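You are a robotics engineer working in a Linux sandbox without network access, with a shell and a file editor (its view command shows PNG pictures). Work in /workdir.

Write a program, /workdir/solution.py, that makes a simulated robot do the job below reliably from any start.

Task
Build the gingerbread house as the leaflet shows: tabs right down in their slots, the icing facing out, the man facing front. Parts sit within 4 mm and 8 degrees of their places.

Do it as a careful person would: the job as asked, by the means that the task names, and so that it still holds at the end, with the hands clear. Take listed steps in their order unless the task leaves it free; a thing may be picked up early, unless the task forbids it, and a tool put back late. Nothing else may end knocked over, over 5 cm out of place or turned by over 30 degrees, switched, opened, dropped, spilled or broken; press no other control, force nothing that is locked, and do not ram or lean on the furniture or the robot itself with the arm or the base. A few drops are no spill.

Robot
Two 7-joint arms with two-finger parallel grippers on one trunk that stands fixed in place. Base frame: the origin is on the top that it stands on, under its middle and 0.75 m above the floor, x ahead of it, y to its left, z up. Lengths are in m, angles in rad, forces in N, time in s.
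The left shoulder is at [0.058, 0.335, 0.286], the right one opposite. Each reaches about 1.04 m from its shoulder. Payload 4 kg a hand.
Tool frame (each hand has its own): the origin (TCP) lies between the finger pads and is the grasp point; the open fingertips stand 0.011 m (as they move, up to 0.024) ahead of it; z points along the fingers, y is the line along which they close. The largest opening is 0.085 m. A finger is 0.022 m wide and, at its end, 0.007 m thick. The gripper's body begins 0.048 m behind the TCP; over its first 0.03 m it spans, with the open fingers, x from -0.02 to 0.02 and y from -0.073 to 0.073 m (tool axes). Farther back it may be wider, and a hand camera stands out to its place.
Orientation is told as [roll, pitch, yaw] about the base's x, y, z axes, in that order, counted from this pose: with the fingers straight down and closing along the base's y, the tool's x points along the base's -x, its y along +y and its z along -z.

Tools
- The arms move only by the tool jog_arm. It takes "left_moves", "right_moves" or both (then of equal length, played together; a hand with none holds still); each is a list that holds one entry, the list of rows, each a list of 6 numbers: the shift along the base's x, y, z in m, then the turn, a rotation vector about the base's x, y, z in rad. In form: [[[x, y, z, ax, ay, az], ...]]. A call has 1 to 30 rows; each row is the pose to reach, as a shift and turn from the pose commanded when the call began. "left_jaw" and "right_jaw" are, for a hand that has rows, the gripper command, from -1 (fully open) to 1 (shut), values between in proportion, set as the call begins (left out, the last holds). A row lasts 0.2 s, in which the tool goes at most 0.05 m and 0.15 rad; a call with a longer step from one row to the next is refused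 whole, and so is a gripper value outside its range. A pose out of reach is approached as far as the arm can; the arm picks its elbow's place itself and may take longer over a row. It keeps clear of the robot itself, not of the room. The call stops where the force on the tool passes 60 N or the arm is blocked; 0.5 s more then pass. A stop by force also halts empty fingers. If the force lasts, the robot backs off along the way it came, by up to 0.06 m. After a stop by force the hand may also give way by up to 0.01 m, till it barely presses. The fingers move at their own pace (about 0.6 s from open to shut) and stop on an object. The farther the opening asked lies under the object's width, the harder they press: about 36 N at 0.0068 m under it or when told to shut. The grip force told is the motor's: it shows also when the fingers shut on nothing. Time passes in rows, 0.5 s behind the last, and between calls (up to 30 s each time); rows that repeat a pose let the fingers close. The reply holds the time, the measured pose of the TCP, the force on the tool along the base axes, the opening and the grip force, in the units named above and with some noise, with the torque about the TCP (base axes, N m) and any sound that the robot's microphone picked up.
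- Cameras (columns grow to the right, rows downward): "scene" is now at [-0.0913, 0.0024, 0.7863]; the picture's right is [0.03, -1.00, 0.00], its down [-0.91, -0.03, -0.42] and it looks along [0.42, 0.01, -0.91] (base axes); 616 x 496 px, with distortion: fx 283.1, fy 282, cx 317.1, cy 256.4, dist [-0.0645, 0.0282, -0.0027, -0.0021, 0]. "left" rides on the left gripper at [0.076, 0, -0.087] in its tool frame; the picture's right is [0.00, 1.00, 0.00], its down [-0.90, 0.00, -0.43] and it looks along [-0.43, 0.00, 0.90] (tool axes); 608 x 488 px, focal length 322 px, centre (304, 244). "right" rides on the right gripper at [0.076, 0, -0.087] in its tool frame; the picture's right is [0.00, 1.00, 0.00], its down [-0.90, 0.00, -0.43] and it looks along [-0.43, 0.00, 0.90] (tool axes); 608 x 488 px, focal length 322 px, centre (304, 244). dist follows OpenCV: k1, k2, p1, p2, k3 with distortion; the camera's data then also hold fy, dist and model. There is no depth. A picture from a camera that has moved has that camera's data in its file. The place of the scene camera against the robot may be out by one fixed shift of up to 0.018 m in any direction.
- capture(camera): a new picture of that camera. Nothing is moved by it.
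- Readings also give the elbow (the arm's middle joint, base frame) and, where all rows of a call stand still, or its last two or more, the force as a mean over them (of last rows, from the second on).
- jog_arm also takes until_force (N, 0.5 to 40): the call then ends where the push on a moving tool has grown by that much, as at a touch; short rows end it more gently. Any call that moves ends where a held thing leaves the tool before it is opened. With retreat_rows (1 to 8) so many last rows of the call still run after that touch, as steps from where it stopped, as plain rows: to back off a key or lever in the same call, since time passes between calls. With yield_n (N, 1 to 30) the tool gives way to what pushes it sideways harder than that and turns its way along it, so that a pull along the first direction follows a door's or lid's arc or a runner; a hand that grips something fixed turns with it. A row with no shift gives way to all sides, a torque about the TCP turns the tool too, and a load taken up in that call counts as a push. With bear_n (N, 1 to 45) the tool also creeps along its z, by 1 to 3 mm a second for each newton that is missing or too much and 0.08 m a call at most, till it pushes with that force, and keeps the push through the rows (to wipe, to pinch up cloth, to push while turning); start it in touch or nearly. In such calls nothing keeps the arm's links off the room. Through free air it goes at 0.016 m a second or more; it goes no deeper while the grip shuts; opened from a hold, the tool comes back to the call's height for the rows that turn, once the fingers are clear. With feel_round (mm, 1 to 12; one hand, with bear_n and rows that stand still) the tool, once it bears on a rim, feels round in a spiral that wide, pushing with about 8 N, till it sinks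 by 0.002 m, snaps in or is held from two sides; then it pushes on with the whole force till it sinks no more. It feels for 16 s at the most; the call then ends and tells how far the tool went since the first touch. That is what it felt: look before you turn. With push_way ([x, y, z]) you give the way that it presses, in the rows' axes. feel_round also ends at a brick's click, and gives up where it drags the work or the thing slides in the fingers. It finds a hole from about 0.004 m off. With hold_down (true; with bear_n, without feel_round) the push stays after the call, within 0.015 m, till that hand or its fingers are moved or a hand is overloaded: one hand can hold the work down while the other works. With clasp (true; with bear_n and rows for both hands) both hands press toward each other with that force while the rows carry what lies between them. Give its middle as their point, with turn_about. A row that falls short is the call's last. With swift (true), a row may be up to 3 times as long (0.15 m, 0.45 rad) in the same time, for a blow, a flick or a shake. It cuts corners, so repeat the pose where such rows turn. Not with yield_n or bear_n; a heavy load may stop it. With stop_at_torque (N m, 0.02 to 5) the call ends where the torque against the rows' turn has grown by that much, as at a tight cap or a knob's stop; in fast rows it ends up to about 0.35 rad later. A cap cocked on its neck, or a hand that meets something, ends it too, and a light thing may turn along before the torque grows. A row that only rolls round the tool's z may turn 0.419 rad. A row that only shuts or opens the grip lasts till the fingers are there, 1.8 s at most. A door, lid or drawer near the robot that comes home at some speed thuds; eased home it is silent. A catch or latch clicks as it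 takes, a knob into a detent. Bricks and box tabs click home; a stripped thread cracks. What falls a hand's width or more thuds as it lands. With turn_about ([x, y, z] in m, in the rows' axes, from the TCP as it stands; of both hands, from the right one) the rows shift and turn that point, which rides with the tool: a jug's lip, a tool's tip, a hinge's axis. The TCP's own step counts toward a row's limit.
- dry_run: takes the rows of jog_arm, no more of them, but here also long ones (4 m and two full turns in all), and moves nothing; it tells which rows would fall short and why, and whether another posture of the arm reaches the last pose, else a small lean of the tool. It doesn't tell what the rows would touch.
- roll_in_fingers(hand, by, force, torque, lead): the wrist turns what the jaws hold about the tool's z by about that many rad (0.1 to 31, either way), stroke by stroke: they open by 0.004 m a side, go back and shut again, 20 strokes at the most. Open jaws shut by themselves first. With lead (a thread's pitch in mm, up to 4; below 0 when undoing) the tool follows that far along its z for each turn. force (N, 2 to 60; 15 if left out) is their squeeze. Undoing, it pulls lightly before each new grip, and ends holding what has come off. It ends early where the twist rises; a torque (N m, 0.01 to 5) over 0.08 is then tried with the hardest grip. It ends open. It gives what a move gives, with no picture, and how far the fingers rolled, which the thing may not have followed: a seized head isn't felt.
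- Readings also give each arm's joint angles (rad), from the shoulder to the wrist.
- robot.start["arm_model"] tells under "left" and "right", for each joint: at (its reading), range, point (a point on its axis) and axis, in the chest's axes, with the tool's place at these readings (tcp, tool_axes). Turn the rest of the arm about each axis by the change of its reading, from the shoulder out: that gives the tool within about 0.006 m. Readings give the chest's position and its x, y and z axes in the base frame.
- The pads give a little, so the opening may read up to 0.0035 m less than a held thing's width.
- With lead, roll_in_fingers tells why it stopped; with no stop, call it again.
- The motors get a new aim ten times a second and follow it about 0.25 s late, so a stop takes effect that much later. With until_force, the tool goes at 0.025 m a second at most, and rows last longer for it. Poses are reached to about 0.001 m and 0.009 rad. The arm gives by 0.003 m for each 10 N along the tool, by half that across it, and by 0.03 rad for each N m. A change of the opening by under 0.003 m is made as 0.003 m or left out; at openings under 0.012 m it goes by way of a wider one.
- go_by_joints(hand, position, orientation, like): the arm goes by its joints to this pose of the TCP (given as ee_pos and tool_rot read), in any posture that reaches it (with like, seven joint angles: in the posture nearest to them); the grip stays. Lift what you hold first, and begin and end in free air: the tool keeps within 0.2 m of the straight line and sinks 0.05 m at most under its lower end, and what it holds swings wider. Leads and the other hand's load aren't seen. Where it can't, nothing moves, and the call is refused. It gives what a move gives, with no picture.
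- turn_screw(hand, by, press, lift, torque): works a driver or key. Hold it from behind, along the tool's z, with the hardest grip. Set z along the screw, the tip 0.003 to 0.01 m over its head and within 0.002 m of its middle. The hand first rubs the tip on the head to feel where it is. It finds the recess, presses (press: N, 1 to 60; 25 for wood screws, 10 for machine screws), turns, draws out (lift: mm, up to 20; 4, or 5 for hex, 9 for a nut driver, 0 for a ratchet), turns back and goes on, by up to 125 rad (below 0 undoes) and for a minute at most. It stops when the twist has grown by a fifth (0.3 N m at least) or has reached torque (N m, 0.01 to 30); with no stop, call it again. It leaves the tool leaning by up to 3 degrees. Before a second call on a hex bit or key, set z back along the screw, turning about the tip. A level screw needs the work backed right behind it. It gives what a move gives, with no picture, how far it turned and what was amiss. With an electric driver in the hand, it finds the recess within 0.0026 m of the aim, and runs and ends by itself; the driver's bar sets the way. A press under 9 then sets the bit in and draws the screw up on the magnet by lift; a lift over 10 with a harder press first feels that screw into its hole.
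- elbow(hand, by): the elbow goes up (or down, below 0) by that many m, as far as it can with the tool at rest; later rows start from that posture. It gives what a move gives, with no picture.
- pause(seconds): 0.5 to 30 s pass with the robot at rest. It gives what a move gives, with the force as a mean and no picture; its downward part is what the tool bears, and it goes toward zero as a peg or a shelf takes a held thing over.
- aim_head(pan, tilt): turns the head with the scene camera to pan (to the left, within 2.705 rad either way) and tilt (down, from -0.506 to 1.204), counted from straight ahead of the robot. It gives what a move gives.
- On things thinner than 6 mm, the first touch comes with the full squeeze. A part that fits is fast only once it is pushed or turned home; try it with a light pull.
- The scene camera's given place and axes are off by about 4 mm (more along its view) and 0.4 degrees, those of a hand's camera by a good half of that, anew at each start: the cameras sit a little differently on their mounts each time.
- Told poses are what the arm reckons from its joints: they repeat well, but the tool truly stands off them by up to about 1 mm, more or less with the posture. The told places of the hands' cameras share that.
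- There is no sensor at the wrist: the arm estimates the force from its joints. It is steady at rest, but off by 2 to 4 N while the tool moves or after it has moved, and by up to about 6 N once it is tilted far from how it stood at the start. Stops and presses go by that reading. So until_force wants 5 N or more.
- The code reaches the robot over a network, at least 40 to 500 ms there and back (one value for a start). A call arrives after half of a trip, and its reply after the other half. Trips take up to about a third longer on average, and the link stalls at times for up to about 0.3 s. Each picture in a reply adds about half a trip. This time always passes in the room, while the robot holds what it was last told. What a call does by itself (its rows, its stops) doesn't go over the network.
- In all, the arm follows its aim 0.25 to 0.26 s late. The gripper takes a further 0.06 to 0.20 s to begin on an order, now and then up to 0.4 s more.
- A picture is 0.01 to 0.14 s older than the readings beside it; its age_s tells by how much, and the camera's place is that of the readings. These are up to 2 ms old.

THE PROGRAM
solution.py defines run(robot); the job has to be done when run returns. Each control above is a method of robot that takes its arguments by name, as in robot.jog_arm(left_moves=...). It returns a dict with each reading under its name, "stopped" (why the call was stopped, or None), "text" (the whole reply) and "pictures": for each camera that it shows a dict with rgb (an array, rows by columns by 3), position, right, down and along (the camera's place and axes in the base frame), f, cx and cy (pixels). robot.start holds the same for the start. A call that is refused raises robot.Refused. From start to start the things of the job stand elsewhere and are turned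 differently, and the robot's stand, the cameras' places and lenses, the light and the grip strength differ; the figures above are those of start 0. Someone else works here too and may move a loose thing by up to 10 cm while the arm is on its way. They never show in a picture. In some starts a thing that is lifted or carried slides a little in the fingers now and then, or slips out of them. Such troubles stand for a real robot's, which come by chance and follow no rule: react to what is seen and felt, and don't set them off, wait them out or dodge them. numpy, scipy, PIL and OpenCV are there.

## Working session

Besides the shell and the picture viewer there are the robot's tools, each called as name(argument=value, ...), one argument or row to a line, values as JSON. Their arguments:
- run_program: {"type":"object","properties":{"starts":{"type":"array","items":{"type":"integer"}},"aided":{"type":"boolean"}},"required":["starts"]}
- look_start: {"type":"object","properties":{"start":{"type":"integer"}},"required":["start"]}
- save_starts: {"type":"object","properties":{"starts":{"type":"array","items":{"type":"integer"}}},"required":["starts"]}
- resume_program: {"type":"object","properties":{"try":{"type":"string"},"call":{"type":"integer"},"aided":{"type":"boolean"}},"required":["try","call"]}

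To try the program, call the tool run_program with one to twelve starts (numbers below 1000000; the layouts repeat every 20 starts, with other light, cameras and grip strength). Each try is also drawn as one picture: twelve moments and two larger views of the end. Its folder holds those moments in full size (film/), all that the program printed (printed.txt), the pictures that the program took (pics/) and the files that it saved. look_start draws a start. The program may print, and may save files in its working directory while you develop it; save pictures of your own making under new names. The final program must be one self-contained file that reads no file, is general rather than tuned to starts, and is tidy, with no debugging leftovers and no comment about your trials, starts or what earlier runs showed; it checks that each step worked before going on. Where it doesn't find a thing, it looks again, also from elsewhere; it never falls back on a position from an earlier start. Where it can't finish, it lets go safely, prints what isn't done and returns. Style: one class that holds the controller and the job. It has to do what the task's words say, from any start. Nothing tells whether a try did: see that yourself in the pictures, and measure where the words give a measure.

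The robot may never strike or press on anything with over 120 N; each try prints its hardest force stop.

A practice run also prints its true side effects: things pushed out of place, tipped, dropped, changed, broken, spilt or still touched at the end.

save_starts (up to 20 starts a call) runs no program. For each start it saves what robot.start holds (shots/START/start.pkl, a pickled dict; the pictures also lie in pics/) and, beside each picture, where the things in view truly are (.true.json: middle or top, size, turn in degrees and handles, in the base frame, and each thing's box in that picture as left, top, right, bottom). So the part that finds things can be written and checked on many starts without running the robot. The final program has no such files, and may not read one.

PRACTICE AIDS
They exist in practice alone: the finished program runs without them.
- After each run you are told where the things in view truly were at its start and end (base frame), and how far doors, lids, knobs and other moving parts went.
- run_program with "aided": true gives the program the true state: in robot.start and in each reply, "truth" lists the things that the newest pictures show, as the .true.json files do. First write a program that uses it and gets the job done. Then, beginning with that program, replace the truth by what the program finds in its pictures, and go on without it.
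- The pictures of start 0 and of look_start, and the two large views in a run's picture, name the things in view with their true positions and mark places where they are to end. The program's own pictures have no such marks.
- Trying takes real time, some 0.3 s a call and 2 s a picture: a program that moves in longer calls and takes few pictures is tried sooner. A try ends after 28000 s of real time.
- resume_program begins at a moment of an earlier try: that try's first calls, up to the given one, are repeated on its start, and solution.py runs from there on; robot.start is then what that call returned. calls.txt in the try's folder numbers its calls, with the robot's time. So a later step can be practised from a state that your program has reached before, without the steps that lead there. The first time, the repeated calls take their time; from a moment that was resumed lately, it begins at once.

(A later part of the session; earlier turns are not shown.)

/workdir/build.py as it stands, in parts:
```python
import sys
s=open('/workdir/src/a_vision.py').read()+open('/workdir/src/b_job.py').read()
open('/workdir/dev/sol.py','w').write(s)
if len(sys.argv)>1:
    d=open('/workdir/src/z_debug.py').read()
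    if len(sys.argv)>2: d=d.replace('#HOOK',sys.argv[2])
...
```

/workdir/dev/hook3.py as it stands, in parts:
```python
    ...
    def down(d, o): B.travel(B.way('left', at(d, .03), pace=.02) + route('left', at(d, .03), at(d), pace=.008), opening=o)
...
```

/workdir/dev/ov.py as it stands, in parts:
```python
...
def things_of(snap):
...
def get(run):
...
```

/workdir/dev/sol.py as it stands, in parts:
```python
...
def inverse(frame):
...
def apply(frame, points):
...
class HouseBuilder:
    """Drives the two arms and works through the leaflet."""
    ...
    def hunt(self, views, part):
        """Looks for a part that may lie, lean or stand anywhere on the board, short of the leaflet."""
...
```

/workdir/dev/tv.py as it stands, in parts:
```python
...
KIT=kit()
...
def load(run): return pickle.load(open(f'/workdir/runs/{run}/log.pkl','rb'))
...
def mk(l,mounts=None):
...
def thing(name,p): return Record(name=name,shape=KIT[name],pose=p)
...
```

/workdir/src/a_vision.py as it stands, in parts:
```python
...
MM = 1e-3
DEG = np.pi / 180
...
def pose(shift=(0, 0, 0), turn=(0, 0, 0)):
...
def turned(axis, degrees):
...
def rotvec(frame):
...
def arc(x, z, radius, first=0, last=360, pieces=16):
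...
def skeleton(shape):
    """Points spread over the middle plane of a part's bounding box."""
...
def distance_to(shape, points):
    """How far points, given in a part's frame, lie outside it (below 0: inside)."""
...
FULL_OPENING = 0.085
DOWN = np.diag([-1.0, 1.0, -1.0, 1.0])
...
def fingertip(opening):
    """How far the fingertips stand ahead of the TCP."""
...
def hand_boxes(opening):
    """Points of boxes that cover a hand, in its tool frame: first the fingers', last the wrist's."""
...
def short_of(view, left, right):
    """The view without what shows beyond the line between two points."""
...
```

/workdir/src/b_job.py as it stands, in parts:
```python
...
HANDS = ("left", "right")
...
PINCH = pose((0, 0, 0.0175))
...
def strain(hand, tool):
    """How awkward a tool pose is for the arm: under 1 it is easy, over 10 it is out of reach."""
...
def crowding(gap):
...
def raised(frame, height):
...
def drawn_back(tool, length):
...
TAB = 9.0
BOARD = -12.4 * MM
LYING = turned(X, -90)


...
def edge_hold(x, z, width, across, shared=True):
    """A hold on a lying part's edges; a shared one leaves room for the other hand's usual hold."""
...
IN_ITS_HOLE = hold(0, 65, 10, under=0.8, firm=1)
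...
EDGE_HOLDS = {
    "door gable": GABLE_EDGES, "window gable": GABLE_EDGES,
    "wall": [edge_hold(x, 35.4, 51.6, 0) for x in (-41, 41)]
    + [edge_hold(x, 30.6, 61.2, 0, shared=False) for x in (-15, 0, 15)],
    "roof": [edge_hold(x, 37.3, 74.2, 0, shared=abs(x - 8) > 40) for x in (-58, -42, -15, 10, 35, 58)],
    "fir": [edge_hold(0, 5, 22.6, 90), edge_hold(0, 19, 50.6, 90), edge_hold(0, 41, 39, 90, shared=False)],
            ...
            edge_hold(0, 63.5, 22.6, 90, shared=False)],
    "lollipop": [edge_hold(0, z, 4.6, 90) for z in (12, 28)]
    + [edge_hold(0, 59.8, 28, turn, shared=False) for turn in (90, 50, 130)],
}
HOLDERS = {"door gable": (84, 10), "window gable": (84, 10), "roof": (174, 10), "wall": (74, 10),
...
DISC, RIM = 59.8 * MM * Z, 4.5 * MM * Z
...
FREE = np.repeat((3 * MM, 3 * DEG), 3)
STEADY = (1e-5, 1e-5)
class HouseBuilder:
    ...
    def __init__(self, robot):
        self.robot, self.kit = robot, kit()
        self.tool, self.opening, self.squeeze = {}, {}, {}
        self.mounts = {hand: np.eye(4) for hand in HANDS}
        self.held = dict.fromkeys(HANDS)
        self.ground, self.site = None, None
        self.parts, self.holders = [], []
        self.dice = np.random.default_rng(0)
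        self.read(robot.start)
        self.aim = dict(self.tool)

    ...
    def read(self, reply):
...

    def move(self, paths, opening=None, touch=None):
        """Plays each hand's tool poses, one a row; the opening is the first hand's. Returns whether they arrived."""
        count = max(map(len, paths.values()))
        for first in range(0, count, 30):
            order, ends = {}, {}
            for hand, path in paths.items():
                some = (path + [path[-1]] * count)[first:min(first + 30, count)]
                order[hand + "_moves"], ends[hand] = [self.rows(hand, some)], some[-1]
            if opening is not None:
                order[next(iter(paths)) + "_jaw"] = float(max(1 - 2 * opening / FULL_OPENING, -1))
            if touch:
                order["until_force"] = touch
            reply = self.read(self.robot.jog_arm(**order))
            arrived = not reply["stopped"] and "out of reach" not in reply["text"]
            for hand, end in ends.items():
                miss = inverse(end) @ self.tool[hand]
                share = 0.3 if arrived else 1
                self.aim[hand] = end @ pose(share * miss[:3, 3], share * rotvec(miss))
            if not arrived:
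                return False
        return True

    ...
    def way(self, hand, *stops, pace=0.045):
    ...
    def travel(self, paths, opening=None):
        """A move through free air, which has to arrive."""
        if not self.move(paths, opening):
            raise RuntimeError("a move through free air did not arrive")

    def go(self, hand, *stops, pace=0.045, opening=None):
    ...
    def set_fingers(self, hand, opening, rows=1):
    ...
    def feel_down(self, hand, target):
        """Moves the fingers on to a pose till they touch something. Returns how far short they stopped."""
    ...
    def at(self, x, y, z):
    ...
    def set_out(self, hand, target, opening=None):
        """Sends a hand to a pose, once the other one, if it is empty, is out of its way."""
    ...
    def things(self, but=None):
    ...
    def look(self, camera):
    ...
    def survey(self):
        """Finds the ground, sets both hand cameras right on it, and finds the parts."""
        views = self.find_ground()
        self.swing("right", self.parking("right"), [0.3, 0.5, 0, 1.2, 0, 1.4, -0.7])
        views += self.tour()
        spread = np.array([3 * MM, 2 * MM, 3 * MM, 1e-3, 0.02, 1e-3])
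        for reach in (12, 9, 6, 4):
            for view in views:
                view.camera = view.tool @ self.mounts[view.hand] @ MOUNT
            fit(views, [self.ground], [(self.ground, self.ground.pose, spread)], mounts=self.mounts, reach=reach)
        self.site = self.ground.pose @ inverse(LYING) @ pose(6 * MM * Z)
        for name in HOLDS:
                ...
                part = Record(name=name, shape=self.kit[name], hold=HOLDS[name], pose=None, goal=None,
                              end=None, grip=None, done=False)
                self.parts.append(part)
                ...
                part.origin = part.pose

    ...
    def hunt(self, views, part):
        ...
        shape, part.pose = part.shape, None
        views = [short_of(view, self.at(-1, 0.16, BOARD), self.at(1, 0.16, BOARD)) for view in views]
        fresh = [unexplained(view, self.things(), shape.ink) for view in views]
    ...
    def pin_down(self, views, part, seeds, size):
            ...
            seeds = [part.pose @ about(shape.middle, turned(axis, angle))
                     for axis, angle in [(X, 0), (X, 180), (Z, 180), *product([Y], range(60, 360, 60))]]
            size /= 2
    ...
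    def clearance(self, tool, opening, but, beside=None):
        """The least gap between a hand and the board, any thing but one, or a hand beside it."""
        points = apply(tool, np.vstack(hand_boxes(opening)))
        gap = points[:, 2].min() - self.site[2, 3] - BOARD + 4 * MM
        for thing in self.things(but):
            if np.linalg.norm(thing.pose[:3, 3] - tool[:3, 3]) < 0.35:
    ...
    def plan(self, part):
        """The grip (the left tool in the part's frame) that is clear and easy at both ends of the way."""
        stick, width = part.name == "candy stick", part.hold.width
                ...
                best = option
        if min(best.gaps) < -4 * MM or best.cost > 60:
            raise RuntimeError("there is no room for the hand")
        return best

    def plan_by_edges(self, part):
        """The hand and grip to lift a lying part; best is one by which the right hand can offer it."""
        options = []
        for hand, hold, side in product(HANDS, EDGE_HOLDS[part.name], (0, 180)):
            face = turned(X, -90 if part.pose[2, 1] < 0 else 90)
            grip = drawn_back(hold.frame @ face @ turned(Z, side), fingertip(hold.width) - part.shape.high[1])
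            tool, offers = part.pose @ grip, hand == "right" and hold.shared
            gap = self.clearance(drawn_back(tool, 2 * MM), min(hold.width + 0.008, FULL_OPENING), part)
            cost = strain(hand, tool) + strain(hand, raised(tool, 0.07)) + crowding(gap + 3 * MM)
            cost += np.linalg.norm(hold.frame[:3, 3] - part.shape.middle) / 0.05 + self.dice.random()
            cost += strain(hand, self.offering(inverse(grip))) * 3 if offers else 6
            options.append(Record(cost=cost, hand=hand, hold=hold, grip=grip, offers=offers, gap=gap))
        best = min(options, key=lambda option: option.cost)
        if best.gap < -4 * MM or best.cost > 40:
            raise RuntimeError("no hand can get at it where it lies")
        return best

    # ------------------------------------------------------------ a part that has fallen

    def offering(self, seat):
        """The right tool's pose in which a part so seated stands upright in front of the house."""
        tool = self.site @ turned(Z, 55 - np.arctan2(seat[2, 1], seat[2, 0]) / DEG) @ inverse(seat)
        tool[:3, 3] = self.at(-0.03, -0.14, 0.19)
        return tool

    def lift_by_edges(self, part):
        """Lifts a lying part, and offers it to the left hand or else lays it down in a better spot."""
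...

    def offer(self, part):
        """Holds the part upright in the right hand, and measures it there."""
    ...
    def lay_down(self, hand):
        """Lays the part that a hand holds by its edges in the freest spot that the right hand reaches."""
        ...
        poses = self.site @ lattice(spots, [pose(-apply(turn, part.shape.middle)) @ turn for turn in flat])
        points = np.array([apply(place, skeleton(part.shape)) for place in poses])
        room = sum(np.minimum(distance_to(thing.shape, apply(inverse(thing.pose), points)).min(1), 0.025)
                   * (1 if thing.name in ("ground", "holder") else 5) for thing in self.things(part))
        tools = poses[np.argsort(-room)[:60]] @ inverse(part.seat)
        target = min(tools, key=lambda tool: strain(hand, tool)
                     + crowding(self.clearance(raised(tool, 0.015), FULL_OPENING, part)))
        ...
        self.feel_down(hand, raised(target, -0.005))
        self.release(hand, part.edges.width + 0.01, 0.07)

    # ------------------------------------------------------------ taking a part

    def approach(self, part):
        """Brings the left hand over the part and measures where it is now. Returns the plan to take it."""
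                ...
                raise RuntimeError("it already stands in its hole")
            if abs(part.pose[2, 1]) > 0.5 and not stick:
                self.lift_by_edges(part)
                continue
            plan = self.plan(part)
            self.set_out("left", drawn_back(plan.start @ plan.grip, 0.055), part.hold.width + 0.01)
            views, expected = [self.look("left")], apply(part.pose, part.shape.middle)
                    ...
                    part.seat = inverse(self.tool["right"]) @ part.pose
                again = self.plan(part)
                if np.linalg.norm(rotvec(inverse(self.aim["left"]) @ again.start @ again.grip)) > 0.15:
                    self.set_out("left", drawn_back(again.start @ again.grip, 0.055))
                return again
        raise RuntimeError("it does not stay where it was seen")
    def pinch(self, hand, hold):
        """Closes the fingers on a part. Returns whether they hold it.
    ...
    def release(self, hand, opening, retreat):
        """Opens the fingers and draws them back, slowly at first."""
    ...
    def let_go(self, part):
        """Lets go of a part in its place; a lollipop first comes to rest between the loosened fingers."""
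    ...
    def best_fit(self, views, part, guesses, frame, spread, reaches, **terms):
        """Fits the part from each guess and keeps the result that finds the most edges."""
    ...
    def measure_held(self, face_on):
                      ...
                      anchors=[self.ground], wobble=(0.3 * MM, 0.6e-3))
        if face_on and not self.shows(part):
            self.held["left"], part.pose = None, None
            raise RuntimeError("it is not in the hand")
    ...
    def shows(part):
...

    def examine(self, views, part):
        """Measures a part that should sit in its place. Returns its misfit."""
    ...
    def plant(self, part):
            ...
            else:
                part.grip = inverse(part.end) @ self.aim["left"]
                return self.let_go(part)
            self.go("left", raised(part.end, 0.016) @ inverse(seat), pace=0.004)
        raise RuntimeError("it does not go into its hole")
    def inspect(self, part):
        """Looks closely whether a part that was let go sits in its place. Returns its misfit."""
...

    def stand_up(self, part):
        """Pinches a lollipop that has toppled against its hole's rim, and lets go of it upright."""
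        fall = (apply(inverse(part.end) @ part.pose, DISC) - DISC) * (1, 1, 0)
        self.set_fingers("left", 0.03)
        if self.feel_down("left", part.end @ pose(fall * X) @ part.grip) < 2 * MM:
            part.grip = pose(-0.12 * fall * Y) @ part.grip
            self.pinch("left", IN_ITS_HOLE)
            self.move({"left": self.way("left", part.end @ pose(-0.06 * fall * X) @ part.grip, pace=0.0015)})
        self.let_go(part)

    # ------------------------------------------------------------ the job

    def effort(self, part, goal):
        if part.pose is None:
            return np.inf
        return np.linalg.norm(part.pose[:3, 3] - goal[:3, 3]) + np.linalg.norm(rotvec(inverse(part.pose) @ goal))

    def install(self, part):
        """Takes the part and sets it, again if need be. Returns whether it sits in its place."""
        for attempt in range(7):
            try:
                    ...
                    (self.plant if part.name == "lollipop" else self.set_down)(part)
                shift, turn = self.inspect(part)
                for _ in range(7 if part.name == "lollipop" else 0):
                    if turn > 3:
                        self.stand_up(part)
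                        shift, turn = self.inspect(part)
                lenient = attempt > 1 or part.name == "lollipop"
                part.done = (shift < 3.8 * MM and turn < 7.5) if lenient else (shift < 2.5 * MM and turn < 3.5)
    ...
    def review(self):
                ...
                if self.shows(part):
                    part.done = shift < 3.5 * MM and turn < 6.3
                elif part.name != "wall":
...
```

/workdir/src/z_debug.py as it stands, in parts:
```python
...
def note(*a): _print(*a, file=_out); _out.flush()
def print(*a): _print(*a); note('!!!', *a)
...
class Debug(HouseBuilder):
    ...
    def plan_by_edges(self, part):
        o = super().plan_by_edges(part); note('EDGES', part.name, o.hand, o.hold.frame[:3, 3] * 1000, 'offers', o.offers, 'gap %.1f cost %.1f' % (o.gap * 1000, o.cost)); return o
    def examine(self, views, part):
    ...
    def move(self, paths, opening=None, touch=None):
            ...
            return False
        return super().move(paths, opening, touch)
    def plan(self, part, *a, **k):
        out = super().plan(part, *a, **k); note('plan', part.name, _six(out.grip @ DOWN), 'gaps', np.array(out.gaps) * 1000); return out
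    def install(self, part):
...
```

View /tmp/a.png

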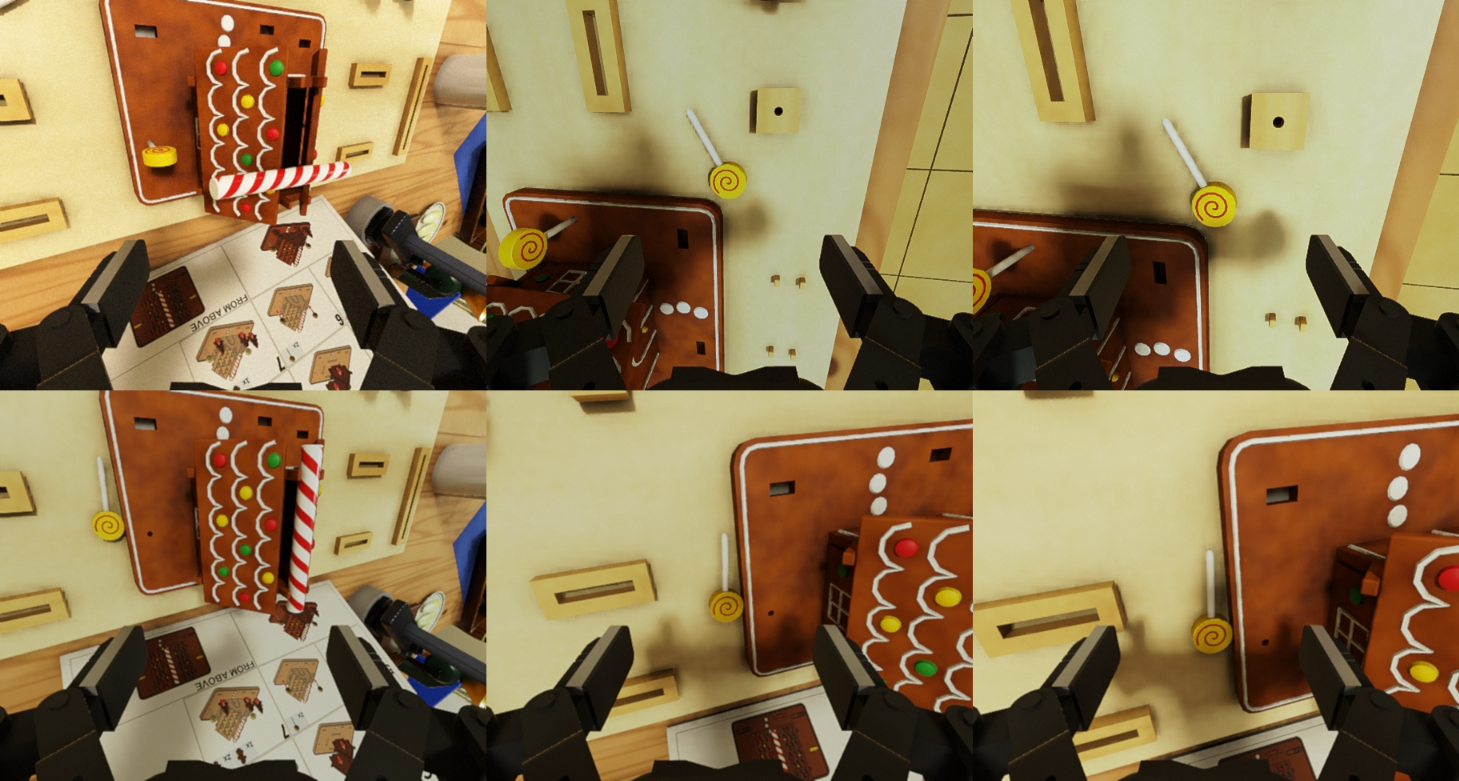

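```bash
cd /workdir; python3 dev/lol2.py "020_*" | cut -c1-260; cat > dev/t24.py <<'E'
import sys; sys.path.insert(0,'/workdir/dev')
from ov import *
import sol
for a in sys.argv[1:]:
    run,k=a.split(':'); L,F=get(run); h=F['hunts'][int(k)]; vs=[]
    for i,c in zip(h['views'],h['cams']):
        v=mk(L[i],F['mounts']); v.camera=c; vs.append(v)
    B=sol.HouseBuilder.__new__(sol.HouseBuilder); th=things_of(h['things']); B.site=h['site']; B.ground=th[0]; B.holders=[]
    part=Record(name=h['name'],shape=KIT[h['name']],pose=None,origin=h['origin'],end=h['end'],match=0,hits=0); B.parts=th[1:]+[part]; B.shows=lambda p:True
    B.hunt(vs,part); s=inverse(B.site)@part.pose
    print(a,h['name'],'m %.2f/%d'%(part.match,part.hits),np.round(apply(s,part.shape.middle)*1000),'foot',np.round(s[:3,3]*1000),s[2,:3])
E
python3 dev/t24.py 020_start144:8 020_start144:10 020_start144:13 020_start137:1 020_start137:2
```

```text
136 looks 4 m 0.40 lean 5.6/5.6/5.6/5.5/5.7/5.6/5.6/5.6 | -- | -- REV 3.3 5.9 stick 0.4
137 -- | looks 4 m 0.79 lean 0.4 | -- REV 0.7 0.3 stick 1.1
138  REV stick
139 looks 5 m 0.61 lean 5.3/0.2 | looks 4 m 0.84 lean 0.7 REV 0.6 0.2 0.6 0.4 stick 0.4
140 looks 4 m 0.49 lean 6.2/5.5/0.4 | looks 4 m 0.80 lean 6.2/3.5/1.3 REV 0.7 0.3 3.3 5.7 stick 0.3
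141  REV stick
142 looks 8 m 0.67 lean 1.8 | looks 4 m 0.82 lean 1.2 | looks 1 m 0.00 lean 6.5/5.2/0.3 REV 3.8 6.9 0.6 0.1 stick 0.4
143 looks 4 m 0.53 lean 0.4 | looks 4 m 0.76 lean 5.5/3.1/5.5/4.9/5.1/4.9/5.1/5.4 | looks 1 m 0.00 lean 8.3/0.4 REV 0.8 0.4 3.4 7.0 stick 1.4
144 looks 5 m 0.46 lean 2.2 | -- | looks 1 m 0.00 lean 8.9/1.4 | -- REV 3.3 8.8 stick
145 looks 4 m 0.57 lean 0.3 | looks 4 m 0.81 lean 5.1/0.5 REV 0.7 0.6 0.4 0.7 stick 1.4
146 looks 4 m 0.45 lean 5.7/0.4 | looks 4 m 0.80 lean 1.1 REV 0.6 0.4 0.6 0.5 stick 0.6
147 looks 4 m 0.45 lean 5.1/1.8 | looks 4 m 0.84 lean 0.2 | looks 1 m 0.00 lean 8.7/0.3 REV 3.5 8.8 0.5 0.3 stick 1.0
020_start144:8 lollipop m 0.51/307 [ 143. -107.   -8.] foot [195. -77.  -9.] [-0.12 -0.99  0.02]
020_start144:10 lollipop m 0.40/224 [ 143. -106.   -8.] foot [  84. -106.  -11.] [-0.17 -0.98  0.05]
020_start144:13 lollipop m 0.38/210 [ 141. -108.   -8.] foot [  82. -105.  -11.] [ 0.07 -1.    0.05]
020_start137:1 lollipop m 0.51/378 [139.  19.  -8.] foot [134. -40.  -5.] [ 0.12  0.99 -0.05]
020_start137:2 lollipop m 0.44/352 [140.  20.  -7.] foot [134. -40.  -6.] [ 0.43  0.9  -0.01]
```

```bash
cd /workdir; python3 - <<'E'
import re
for r in (136,139,140,142,143,144,145,146,147):
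    print('==',r); fits=[]; out=[]
    for l in open(f'runs/020_start{r}/detail.txt'):
        m=re.match(r'  fit \d+ \[.*?\] lollipop m (\S+)/(\d+) moved .* off \[(.*)\]',l)
        if m: fits.append((int(m[2]),m[3].split()))
        if l.startswith('===== lolli'): out.append('\n  ')
        if l.startswith('GRIP lollipop'): out.append('g'+l.split()[-1]+'x%d'%(len(l.split())-3))
        if l.startswith('SEATED lollipop'): v=[float(x) for x in re.findall(r'-?\d+\.\d*',l)]; out.append('S(%.1f %.1f|%.1f %.1f)'%(v[0],v[1],v[4],-v[3])) if not any('I(' in o for o in out[-3:]) else 0; fits=[]
        if l.startswith('INSPECT lollipop') and fits:
            best=fits[0]
            for f in fits[-9:]:
                if f[0]>1.1*best[0]: best=f
            v=[float(x) for x in best[1]]; out.append('I(%.1f %.1f z%.1f r%.0f)'%(v[4],-v[3],v[2],v[5])); fits=[]
    print(' '.join(out))
E
```

```text
== 136

   g10.1/2.2x1 S(-0.4 0.8|1.0 -0.3) I(0.5 5.6 z-0.6 r-0) I(0.5 5.6 z-0.5 r-0) g5.9/0.1x4 I(0.4 5.5 z-0.5 r-0) g10.1/0.1x14 I(0.5 5.5 z-0.6 r-1) g10.1/0.0x14 I(0.5 5.6 z-0.5 r-1) g10.1/0.1x14 I(0.5 5.5 z-0.6 r-0) g9.5/0.0x14 I(0.5 5.5 z-0.6 r-0) g6.5/0.1x7 I(0.5 5.6 z-0.6 r-0) 
   g9.5/2.3x1 
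  
== 139

   g9.6/3.1x4 g4.8/6.0x1 g10.5/2.3x1 S(0.1 -0.3|0.2 -0.0) I(-5.2 -1.1 z-0.6 r-0) g9.9/1.2x1 I(0.2 -0.1 z-0.7 r-0) 
   g9.6/3.6x2 I(-0.0 -0.7 z-0.3 r-0)
== 140

   g9.5/4.3x1 S(-0.0 -0.0|0.1 0.1) I(-1.6 5.9 z-0.5 r-0) g9.5/2.8x1 I(-5.0 -2.0 z-0.6 r1) g9.9/2.3x1 I(0.2 0.3 z-0.6 r0) 
   g9.5/5.0x6 I(1.8 5.9 z-0.5 r-0) g9.5/3.6x1 I(3.4 -1.1 z-0.7 r-0) g9.9/2.1x1 I(0.0 -1.3 z-0.8 r0)
== 142

   g9.5/3.7x1 g10.0/2.6x1 S(-0.0 0.5|0.1 -0.1) I(-1.1 -1.3 z-0.6 r0) 
   g9.5/3.6x1 I(-0.8 0.9 z-0.5 r-0) 
   I(-0.0 -6.5 z-0.7 r-0) g9.5/2.2x1 I(4.9 -1.4 z-0.6 r1) g9.5/2.3x1 I(-0.3 0.1 z-0.8 r0)
== 143

   g9.7/4.2x1 S(0.1 -0.3|0.2 0.0) I(0.0 -0.4 z-0.4 r-0) 
   g9.9/2.5x1 I(-2.2 5.0 z-0.3 r-0) g9.9/1.9x1 I(-2.8 -1.4 z-0.4 r0) g9.9/1.4x1 I(-1.2 5.3 z-0.2 r-0) g9.7/4.7x9 I(-4.9 -0.2 z-0.4 r-0) g9.9/2.9x1 I(-3.1 -4.0 z-0.3 r1) g9.9/2.7x1 I(-4.9 0.2 z-0.2 r-0) g9.9/1.1x1 I(-5.0 -1.1 z-0.3 r0) g9.7/4.8x12 I(-5.0 -1.9 z-0.3 r1) 
   I(-5.2 -2.7 z-0.2 r6) g9.7/4.1x1 I(0.3 0.2 z-0.4 r0)
== 144

   g9.5/4.4x1 g9.5/5.0x10 S(-0.2 -0.1|0.4 -0.0) I(2.2 -0.1 z-0.2 r0) 
   g9.5/3.7x1 
   I(5.7 2.8 z-0.2 r6) g9.5/2.9x1 I(-0.1 -1.3 z-0.5 r-0) 
  
== 145

   g10.0/3.7x1 S(-0.2 0.0|-0.1 0.0) I(-0.3 -0.0 z-0.5 r0) 
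   g10.0/2.4x1 I(-4.8 -1.5 z-0.2 r0) g10.0/1.2x1 I(0.1 0.2 z-0.3 r-0)
== 146

   g10.0/2.1x2 S(-0.4 0.2|0.3 -0.1) I(2.1 -5.3 z-0.4 r1) g10.0/1.5x1 I(-0.4 0.0 z-0.4 r0) 
   g9.7/4.3x5 I(-0.9 -0.3 z-0.4 r1)
== 147

   g9.6/2.2x1 S(-0.4 -0.0|0.2 0.0) I(5.0 1.0 z-0.4 r-1) g9.9/1.2x1 I(-1.8 -0.5 z-0.3 r0) 
   g9.6/4.7x9 I(0.1 -0.1 z-0.4 r0) 
   I(-5.2 -2.7 z-0.2 r6) g9.6/4.2x13 I(0.2 -0.1 z-0.2 r-0)
```

```bash
cd /workdir; python3 - <<'E'
import json,glob,numpy as np
c,s=np.cos(np.pi/4),np.sin(np.pi/4)
for f in sorted(glob.glob('shots/*/pics/*scene.true.json'))[:20]:
    d=json.load(open(f)); d=d if isinstance(d,list) else d.get('things',d)
    for t in d:
        if 'leaf' in t['name']:
            p=np.array(t.get('centre') or t.get('top'))-[.4066,.053,.024]
            print(f.split('/')[1],t['name'],np.round([p[0]*c+p[1]*s,-p[0]*s+p[1]*c,p[2]],3),t.get('size'),t.get('yaw'),t.get('tilt'))
E
```

```text
0 gingerbread leaflet [0.012 0.254 0.109] [0.42, 0.193, 0.265] 45.0 0
1 gingerbread leaflet [0.005 0.255 0.109] [0.42, 0.193, 0.265] 45.0 0
10 gingerbread leaflet [0.005 0.259 0.109] [0.42, 0.193, 0.265] 46.0 0
11 gingerbread leaflet [-0.016  0.254  0.109] [0.42, 0.193, 0.265] 45.0 0
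12 gingerbread leaflet [-0.     0.254  0.109] [0.42, 0.193, 0.265] 45.0 0
13 gingerbread leaflet [0.005 0.255 0.109] [0.42, 0.193, 0.265] 45.0 0
14 gingerbread leaflet [0.108 0.259 0.109] [0.42, 0.193, 0.265] 45.0 0
15 gingerbread leaflet [0.055 0.255 0.109] [0.42, 0.193, 0.265] 45.0 0
16 gingerbread leaflet [-0.     0.256  0.109] [0.42, 0.193, 0.265] 45.0 0
17 gingerbread leaflet [0.005 0.255 0.109] [0.42, 0.193, 0.265] 45.0 0
18 gingerbread leaflet [0.044 0.259 0.109] [0.42, 0.193, 0.265] 43.0 0
19 gingerbread leaflet [0.005 0.255 0.109] [0.42, 0.193, 0.265] 45.0 0
2 gingerbread leaflet [-0.003  0.256  0.109] [0.42, 0.193, 0.265] 46.0 0
4 gingerbread leaflet [0.005 0.255 0.109] [0.42, 0.193, 0.265] 45.0 0
5 gingerbread leaflet [0.005 0.255 0.109] [0.42, 0.193, 0.265] 45.0 0
6 gingerbread leaflet [0.005 0.255 0.109] [0.42, 0.193, 0.265] 45.0 0
7 gingerbread leaflet [0.055 0.255 0.109] [0.42, 0.193, 0.265] 45.0 0
8 gingerbread leaflet [0.005 0.255 0.109] [0.42, 0.193, 0.265] 45.0 0
9 gingerbread leaflet [0.005 0.255 0.109] [0.42, 0.193, 0.265] 45.0 0
```

```bash
cd /workdir; cp src/a_vision.py dev/a_vision_020b.py; cp src/b_job.py dev/b_job_020b.py; python3 - <<'E'
s=open('src/b_job.py').read()
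def rep(old,new):
    global s
    assert s.count(old)==1,(s.count(old),old); s=s.replace(old,new)
def between(a,b,new):
    global s
    i=s.index(a); j=s.index(b,i); s=s[:i]+new+s[j:]
rep("product([Y], range(60, 360, 60))","product([Y], range(20, 360, 20))")
rep("BOARD = -12.4 * MM\n","BOARD = -12.4 * MM\nLEAFLET = pose((0, 0.165, BOARD)) @ turned(X, -35)\n")
rep("short_of(view, self.at(-1, 0.16, BOARD), self.at(1, 0.16, BOARD))","short_of(view, *apply(self.site @ LEAFLET, (-X, X)))")
rep('''        """The least gap between a hand and the board, any thing but one, or a hand beside it."""
        points = apply(tool, np.vstack(hand_boxes(opening)))
        gap = points[:, 2].min() - self.site[2, 3] - BOARD + 4 * MM
''','''        """The least gap between a hand and the board, the leaflet, any thing but one, or a hand beside it."""
        points = apply(tool, np.vstack(hand_boxes(opening)))
        gap = min(points[:, 2].min() - self.site[2, 3] - BOARD + 4 * MM,
                  -apply(inverse(self.site @ LEAFLET), points)[:, 1].max())
''')
rep('''        if min(best.gaps) < -4 * MM or best.cost > 60:
            raise RuntimeError("there is no room for the hand")
        return best
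''','''        return best if min(best.gaps) > -4 * MM and best.cost < 60 else None
''')
rep('''"""The grip (the left tool in the part's frame) that is clear and easy at both ends of the way."""''','''"""A grip (the left tool in the part's frame) that is clear and easy at both ends of the way, if any."""''')
rep('''    "lollipop": [edge_hold(0, z, 4.6, 90) for z in (12, 28)]
    + [edge_hold(0, 59.8, 28, turn, shared=False) for turn in (90, 50, 130)],
''','''    "lollipop": [edge_hold(0, z, 4.6, 90) for z in (8, 18, 28)],
    "candy stick": [],
''')
between("    def plan_by_edges(","    # ------------------------------------------------------------ a part that has fallen",'''    def plan_by_edges(self, part):
        """The hand and grip to lift a lying part, if any; best is one by which the right hand can offer it."""
        x, y, _ = part.pose[2, :3]
        face = turned(Z, np.arctan2(x, -y) / DEG if part.name == "lollipop" else 180 * (y > 0))
        options = []
        for hand, hold, side in product(HANDS, EDGE_HOLDS[part.name], (0, 180)):
            frame = face @ hold.frame if part.name == "lollipop" else hold.frame
            grip = drawn_back(frame @ turned(X, -90 if y < 0 or part.name == "lollipop" else 90) @ turned(Z, side),
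                              fingertip(hold.width) - part.shape.high[1])
            tool, offers = part.pose @ grip, hand == "right" and hold.shared
            gap = self.clearance(drawn_back(tool, 2 * MM), min(hold.width + 0.008, FULL_OPENING), part)
            cost = strain(hand, tool) + strain(hand, raised(tool, 0.07)) + crowding(gap + 3 * MM)
            cost += np.linalg.norm(hold.frame[:3, 3] - part.shape.middle) / 0.05
            cost += 3 * sum(hold is tried for tried in part.tried)
            cost += strain(hand, self.offering(inverse(grip))) * 3 if offers else 6
            if gap > -2 * MM and cost < 40:
                options.append(Record(cost=cost, hand=hand, hold=hold, grip=grip, offers=offers, gap=gap))
        return min(options, key=lambda option: option.cost, default=None)

    def room(self, part, poses):
        """For each of some poses, how freely the part would lie there."""
        points = np.array([apply(place, skeleton(part.shape)) for place in poses])
        return sum(np.minimum(distance_to(thing.shape, apply(inverse(thing.pose), points)).min(1), 0.025)
                   * (1 if thing.name in ("ground", "holder") else 5) for thing in self.things(part))

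''')
# tidy the lollipop special case
rep('''        face = turned(Z, np.arctan2(x, -y) / DEG if part.name == "lollipop" else 180 * (y > 0))
''','''        roll = np.arctan2(x, -y) / DEG if part.name == "lollipop" else 180 * (y > 0)
''')
rep('''            frame = face @ hold.frame if part.name == "lollipop" else hold.frame
            grip = drawn_back(frame @ turned(X, -90 if y < 0 or part.name == "lollipop" else 90) @ turned(Z, side),
                              fingertip(hold.width) - part.shape.high[1])
''','''            grip = drawn_back(turned(Z, roll) @ hold.frame @ turned(X, -90) @ turned(Z, side),
                              fingertip(hold.width) - part.shape.high[1])
''')
between("    def lift_by_edges(","    def offer(",'''    def look_closely(self, hand, part, grip):
        """Brings a hand over a lying part, and measures it again on the way down."""
        self.set_out(hand, drawn_back(part.pose @ grip, 0.08), FULL_OPENING)
        views = [self.look(hand)]
        self.go(hand, drawn_back(part.pose @ grip, 0.04))
        views.append(self.look(hand))
        spread = FREE * (0.5, 0.15, 0.5, 0.2, 1, 0.2)
        self.best_fit(views, part, [part.pose], None, spread, (6, 12), wobble=STEADY)
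        if not self.shows(part):
            part.pose = None
            raise RuntimeError("it does not lie where it was seen")

    def drag(self, part):
        """Draws a lying part some way into the open, with the fingertips on its face."""
        moved = [pose((x, y, 0)) @ part.pose for x, y in arc(0, 0, 0.035)]
        shift = moved[self.room(part, moved).argmax()][:3, 3] - part.pose[:3, 3]
        top = apply(part.pose, part.shape.middle) + (part.shape.high[1] + fingertip(0)) * Z
        tools = [pose(top, heading * DEG * Z) @ DOWN for heading in range(0, 360, 30)]
        costs = {(hand, k): strain(hand, tool) + crowding(self.clearance(tool, 0, part))
                 for hand, (k, tool) in product(HANDS, enumerate(tools))}
        hand, k = min(costs, key=costs.get)
        if costs[hand, k] > 15:
            raise RuntimeError("no hand can get at it where it lies")
        self.set_out(hand, raised(tools[k], 0.04), 0.004)
        self.feel_down(hand, raised(tools[k], -0.006))
        self.move({hand: self.way(hand, pose(shift) @ self.aim[hand], pace=0.004)}, bear_n=5)
        self.aim[hand], part.pose = self.tool[hand], None
        self.go(hand, raised(self.aim[hand], 0.04), pace=0.01)

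    def lift_by_edges(self, part, plan):
        """Lifts a lying part, and offers it to the left hand or else lays it down in a better spot."""
        hand, opening = plan.hand, min(plan.hold.width + 0.01, FULL_OPENING)
        self.look_closely(hand, part, plan.grip)
        part.tried.append(plan.hold)
        target, advance = part.pose @ plan.grip, fingertip(plan.hold.width) - fingertip(opening)
        self.go(hand, drawn_back(target, 0.03), opening=opening)
        reached = self.feel_down(hand, drawn_back(target, -advance - 0.005)) < 0.009
        self.go(hand, drawn_back(self.aim[hand], advance + 0.001))
        if not (reached and self.pinch(hand, plan.hold)):
            self.go(hand, drawn_back(target, 0.06), pace=0.01, opening=opening)
            part.pose = None
            raise RuntimeError("the fingers found no hold on its edges")
        part.seat, part.edges, self.held[hand] = inverse(plan.grip), plan.hold, part
        self.go(hand, drawn_back(target, 0.02), pace=0.005)
        if plan.offers:
            self.offer(part)
        else:
            self.lay_down(hand)

''')
rep('''        points = np.array([apply(place, skeleton(part.shape)) for place in poses])
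        room = sum(np.minimum(distance_to(thing.shape, apply(inverse(thing.pose), points)).min(1), 0.025)
                   * (1 if thing.name in ("ground", "holder") else 5) for thing in self.things(part))
        tools = poses[np.argsort(-room)[:60]] @ inverse(part.seat)
''','''        tools = poses[np.argsort(-self.room(part, poses))[:60]] @ inverse(part.seat)
''')
rep('''        self.release(hand, part.edges.width + 0.01, 0.07)
''','''        self.release(hand, part.edges.width + 0.01, 0.07)
        part.pose = None
''')
rep('''            if abs(part.pose[2, 1]) > 0.5 and not stick:
                self.lift_by_edges(part)
                continue
            plan = self.plan(part)
''','''            plan = self.plan(part) if stick or part.pose[2, 2] > 0.5 else None
            if plan is None:
                self.retrieve(part)
                continue
''')
rep('''                again = self.plan(part)
''','''                again = self.plan(part)
                if again is None:
                    continue
''')
rep('''    def approach(self, part):''','''    def retrieve(self, part):
        """Does the next thing that brings a fallen part nearer to being taken the usual way."""
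        if self.held["right"]:
            self.lay_down("right")
        elif plan := self.plan_by_edges(part):
            self.lift_by_edges(part, plan)
        else:
            self.drag(part)

    def approach(self, part):''')
rep('''end=None, grip=None, done=False)''','''end=None, grip=None, tried=[], done=False)''')
rep('''        self.dice = np.random.default_rng(0)
''','')
# move with general terms; lost load
rep('''    def move(self, paths, opening=None, touch=None):''','''    def move(self, paths, opening=None, **terms):''')
rep('''            order, ends = {}, {}''','''            order, ends = dict(terms), {}''')
rep('''            if touch:
                order["until_force"] = touch
''','')
s=s.replace("touch=6","until_force=6").replace("touch=7","until_force=7")
rep('''        if not self.move(paths, opening):
            raise RuntimeError("a move through free air did not arrive")
''','''        if self.move(paths, opening):
            return
        for hand, part in self.held.items():
            if part and self.squeeze[hand] < 0.3:
                self.held[hand], part.pose = None, None
                raise RuntimeError("it has slipped out of the fingers")
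        raise RuntimeError("a move through free air did not arrive")
''')
rep('''        if face_on and not self.shows(part):
            self.held''','''        if face_on and not self.shows(part) or part.name == "candy stick" and self.squeeze["left"] < 0.5:
            self.held''')
# lollipops
rep('''                part.grip = inverse(part.end) @ self.aim["left"]
''','''                grip = inverse(part.end) @ self.aim["left"]
                part.grip = pose((part.hold.frame - grip @ PINCH)[:3, 3] * (1, 0, 1)) @ grip
''')
between("    def stand_up(","    # ------------------------------------------------------------ the job",'''    def stand_up(self, part):
        """A lollipop has play in its hole and topples unless it is let go quite upright; sees to that."""
        past = np.zeros(3)
        for slack in np.arange(1.25, 2.5, 0.1):
            misfit = self.inspect(part)
            fall = (apply(inverse(part.end) @ part.pose, DISC) - DISC) * (1, 1, 0)
            if misfit[1] < 4 and np.linalg.norm(rotvec(inverse(part.end) @ part.pose)[:2]) < slack * DEG:
                return misfit
            self.set_fingers("left", 0.03)
            if self.feel_down("left", part.end @ pose(fall * X) @ part.grip) < 2 * MM:
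                part.grip, past = pose(-0.12 * fall * Y) @ part.grip, 0.7 * past - 0.08 * fall * X
                self.pinch("left", IN_ITS_HOLE)
                self.move({"left": self.way("left", part.end @ pose(past) @ part.grip, pace=0.0015)})
            self.let_go(part)
        return self.inspect(part)

''')
rep('''                shift, turn = self.inspect(part)
                for _ in range(7 if part.name == "lollipop" else 0):
                    if turn > 3:
                        self.stand_up(part)
                        shift, turn = self.inspect(part)
''','''                shift, turn = (self.stand_up if part.name == "lollipop" else self.inspect)(part)
''')
rep('''part.done = shift < 3.5 * MM and turn < 6.3''','''part.done = shift < 3.5 * MM and turn < (3.5 if part.name == "lollipop" else 6.3)''')
rep("for attempt in range(7):","for attempt in range(9):")
open('src/b_job.py','w').write(s)

s=open('src/z_debug.py').read()
rep('''    def move(self, paths, opening=None, touch=None):
        part = self.held['left']; n = len(paths.get('left', ()))''','''    def move(self, paths, opening=None, **terms):
        touch = bool(terms); part = self.held['left']; n = len(paths.get('left', ()))''')
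rep("return super().move(paths, opening, touch)","return super().move(paths, opening, **terms)")
rep("o = super().plan_by_edges(part); note(","o = super().plan_by_edges(part); note('NOEDGES') if o is None else note(")
rep("out = super().plan(part, *a, **k); note(","out = super().plan(part, *a, **k); note('NOPLAN', part.name) if out is None else note(")
rep("    def examine(self","    def drag(self, part):\n        note('DRAG', part.name); super().drag(part)\n    def examine(self")
open('src/z_debug.py','w').write(s)
E
grep -n "lenient" -B12 -A8 src/b_job.py; cat dev/hook4.py; cat dev/t11.py | head -30
```

```text
861-    def install(self, part):
862-        """Takes the part and sets it, again if need be. Returns whether it sits in its place."""
863-        for attempt in range(9):
864-            try:
865-                if not self.held["left"] and self.in_its_hole(part):
866-                    self.set_out("left", drawn_back(part.end @ part.grip, 0.06), 0.03)
867-                    self.travel({"right": self.watcher_to(part, part.end)})
868-                else:
869-                    if not self.held["left"]:
870-                        self.take(part)
871-                    (self.plant if part.name == "lollipop" else self.set_down)(part)
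872-                shift, turn = (self.stand_up if part.name == "lollipop" else self.inspect)(part)
873:                lenient = attempt > 1 or part.name == "lollipop"
874:                part.done = (shift < 3.8 * MM and turn < 7.5) if lenient else (shift < 2.5 * MM and turn < 3.5)
875-                if part.done:
876-                    return True
877-                print(f"{part.name}: {shift / MM:.1f} mm and {turn:.0f} degrees out of place")
878-            except (RuntimeError, self.robot.Refused) as trouble:
879-                print(f"{part.name}: {trouble}")
880-        return False
881-
882-    def review(self):
def exp():
    B = _B; B.survey(); B.drop_rate = {'*': 1}
    steps = [STEPS[i] for i in B.luck.permutation([0, 1, 2, 3, 7, 8, 9, 10, 11])[:3]]
    for name, goal in steps:
        part = min([p for p in B.parts if p.name == name and p.goal is None], key=lambda p: B.effort(p, B.site @ goal)); part.goal = goal
        if not B.install(part): print('Not done:', name); break
    B.review()
_B.build = exp
import sys; sys.path.insert(0,'/workdir/dev')
from sol import *
import tv
np.set_printoptions(precision=2,suppress=True,linewidth=200)
B=HouseBuilder.__new__(HouseBuilder); B.kit=kit(); B.held=dict(left=None,right=None); B.dice=np.random.default_rng(0); B.tool={}; B.opening={}
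for shift in (0,.05):
    B.site=tv.G0@pose((shift,0,.0244)); B.ground=Record(name='ground',shape=B.kit['ground'],pose=B.site@pose(-6*MM*Z)@LYING)
    B.holders=[];B.parts=[]
    for t in tv.nominal():
        B.parts.append(Record(name=t.name,shape=B.kit[t.name],hold=HOLDS[t.name],pose=B.site@pose((0,0,-.0244))@inverse(tv.G0)@t.pose,goal=None))
        w,h=HOLDERS[t.name]; B.holders.append(Record(name='holder',shape=plate(oblong(0,h/2,w,h),thickness=24),pose=B.parts[-1].pose))
    B.parts.append(Record(name='candy stick',shape=B.kit['candy stick'],hold=HOLDS['candy stick'],pose=B.site@pose((0.1,-.17,BOARD)),goal=None))
    for h in HANDS: a=posture(h,B.parking(h)); print('park',h,a.reach,a.twist)
    for name,goal in STEPS:
        part=min([p for p in B.parts if p.name==name and p.goal is None],key=lambda p:B.effort(p,B.site@goal)); part.goal=goal
        o=B.plan(part); a,b=posture('left',o.start@o.grip),posture('left',o.end@o.grip)
        print(name,tv.six(inverse(B.site)@o.start)[[0,1,5]],tv.six(o.grip@DOWN),np.array(o.gaps)*1000,'%.3f %.2f | %.3f %.2f'%(a.reach,a.twist,b.reach,b.twist),'%.1f'%o.cost)
        if name=='man': w=posture('left',B.site@pose((-.19,-.078,.045))@turned(Z,-90)@o.grip); print('   show',w.reach,w.twist)
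        if shift==0 and name in EDGE_HOLDS:
            for hold in EDGE_HOLDS[name][:2]:
              if hold.shared:
                for face,side in product((-90,90),(0,180)):
                    grip=drawn_back(hold.frame@turned(X,face)@turned(Z,side),fingertip(hold.width)-part.shape.high[1]); tool=B.offering(inverse(grip))
                    B.tool['right']=tool;B.opening['right']=hold.width;B.held['right']=part; part.pose=tool@inverse(grip); w=posture('right',tool)
                    try: q=B.plan(part); s='%s %s %.1f'%(tv.six(q.grip@DOWN)[3:],np.array(q.gaps)*1000,q.cost)
                    except RuntimeError as e: s=str(e)
                    B.held['right']=None
                    print('      ',hold.frame[:3,3]*1000,face,side,'%.2f %.2f'%(w.reach,w.twist),'gap %.0f'%(B.clearance(tool,hold.width,part)*1000),s)
        part.pose=o.end
```

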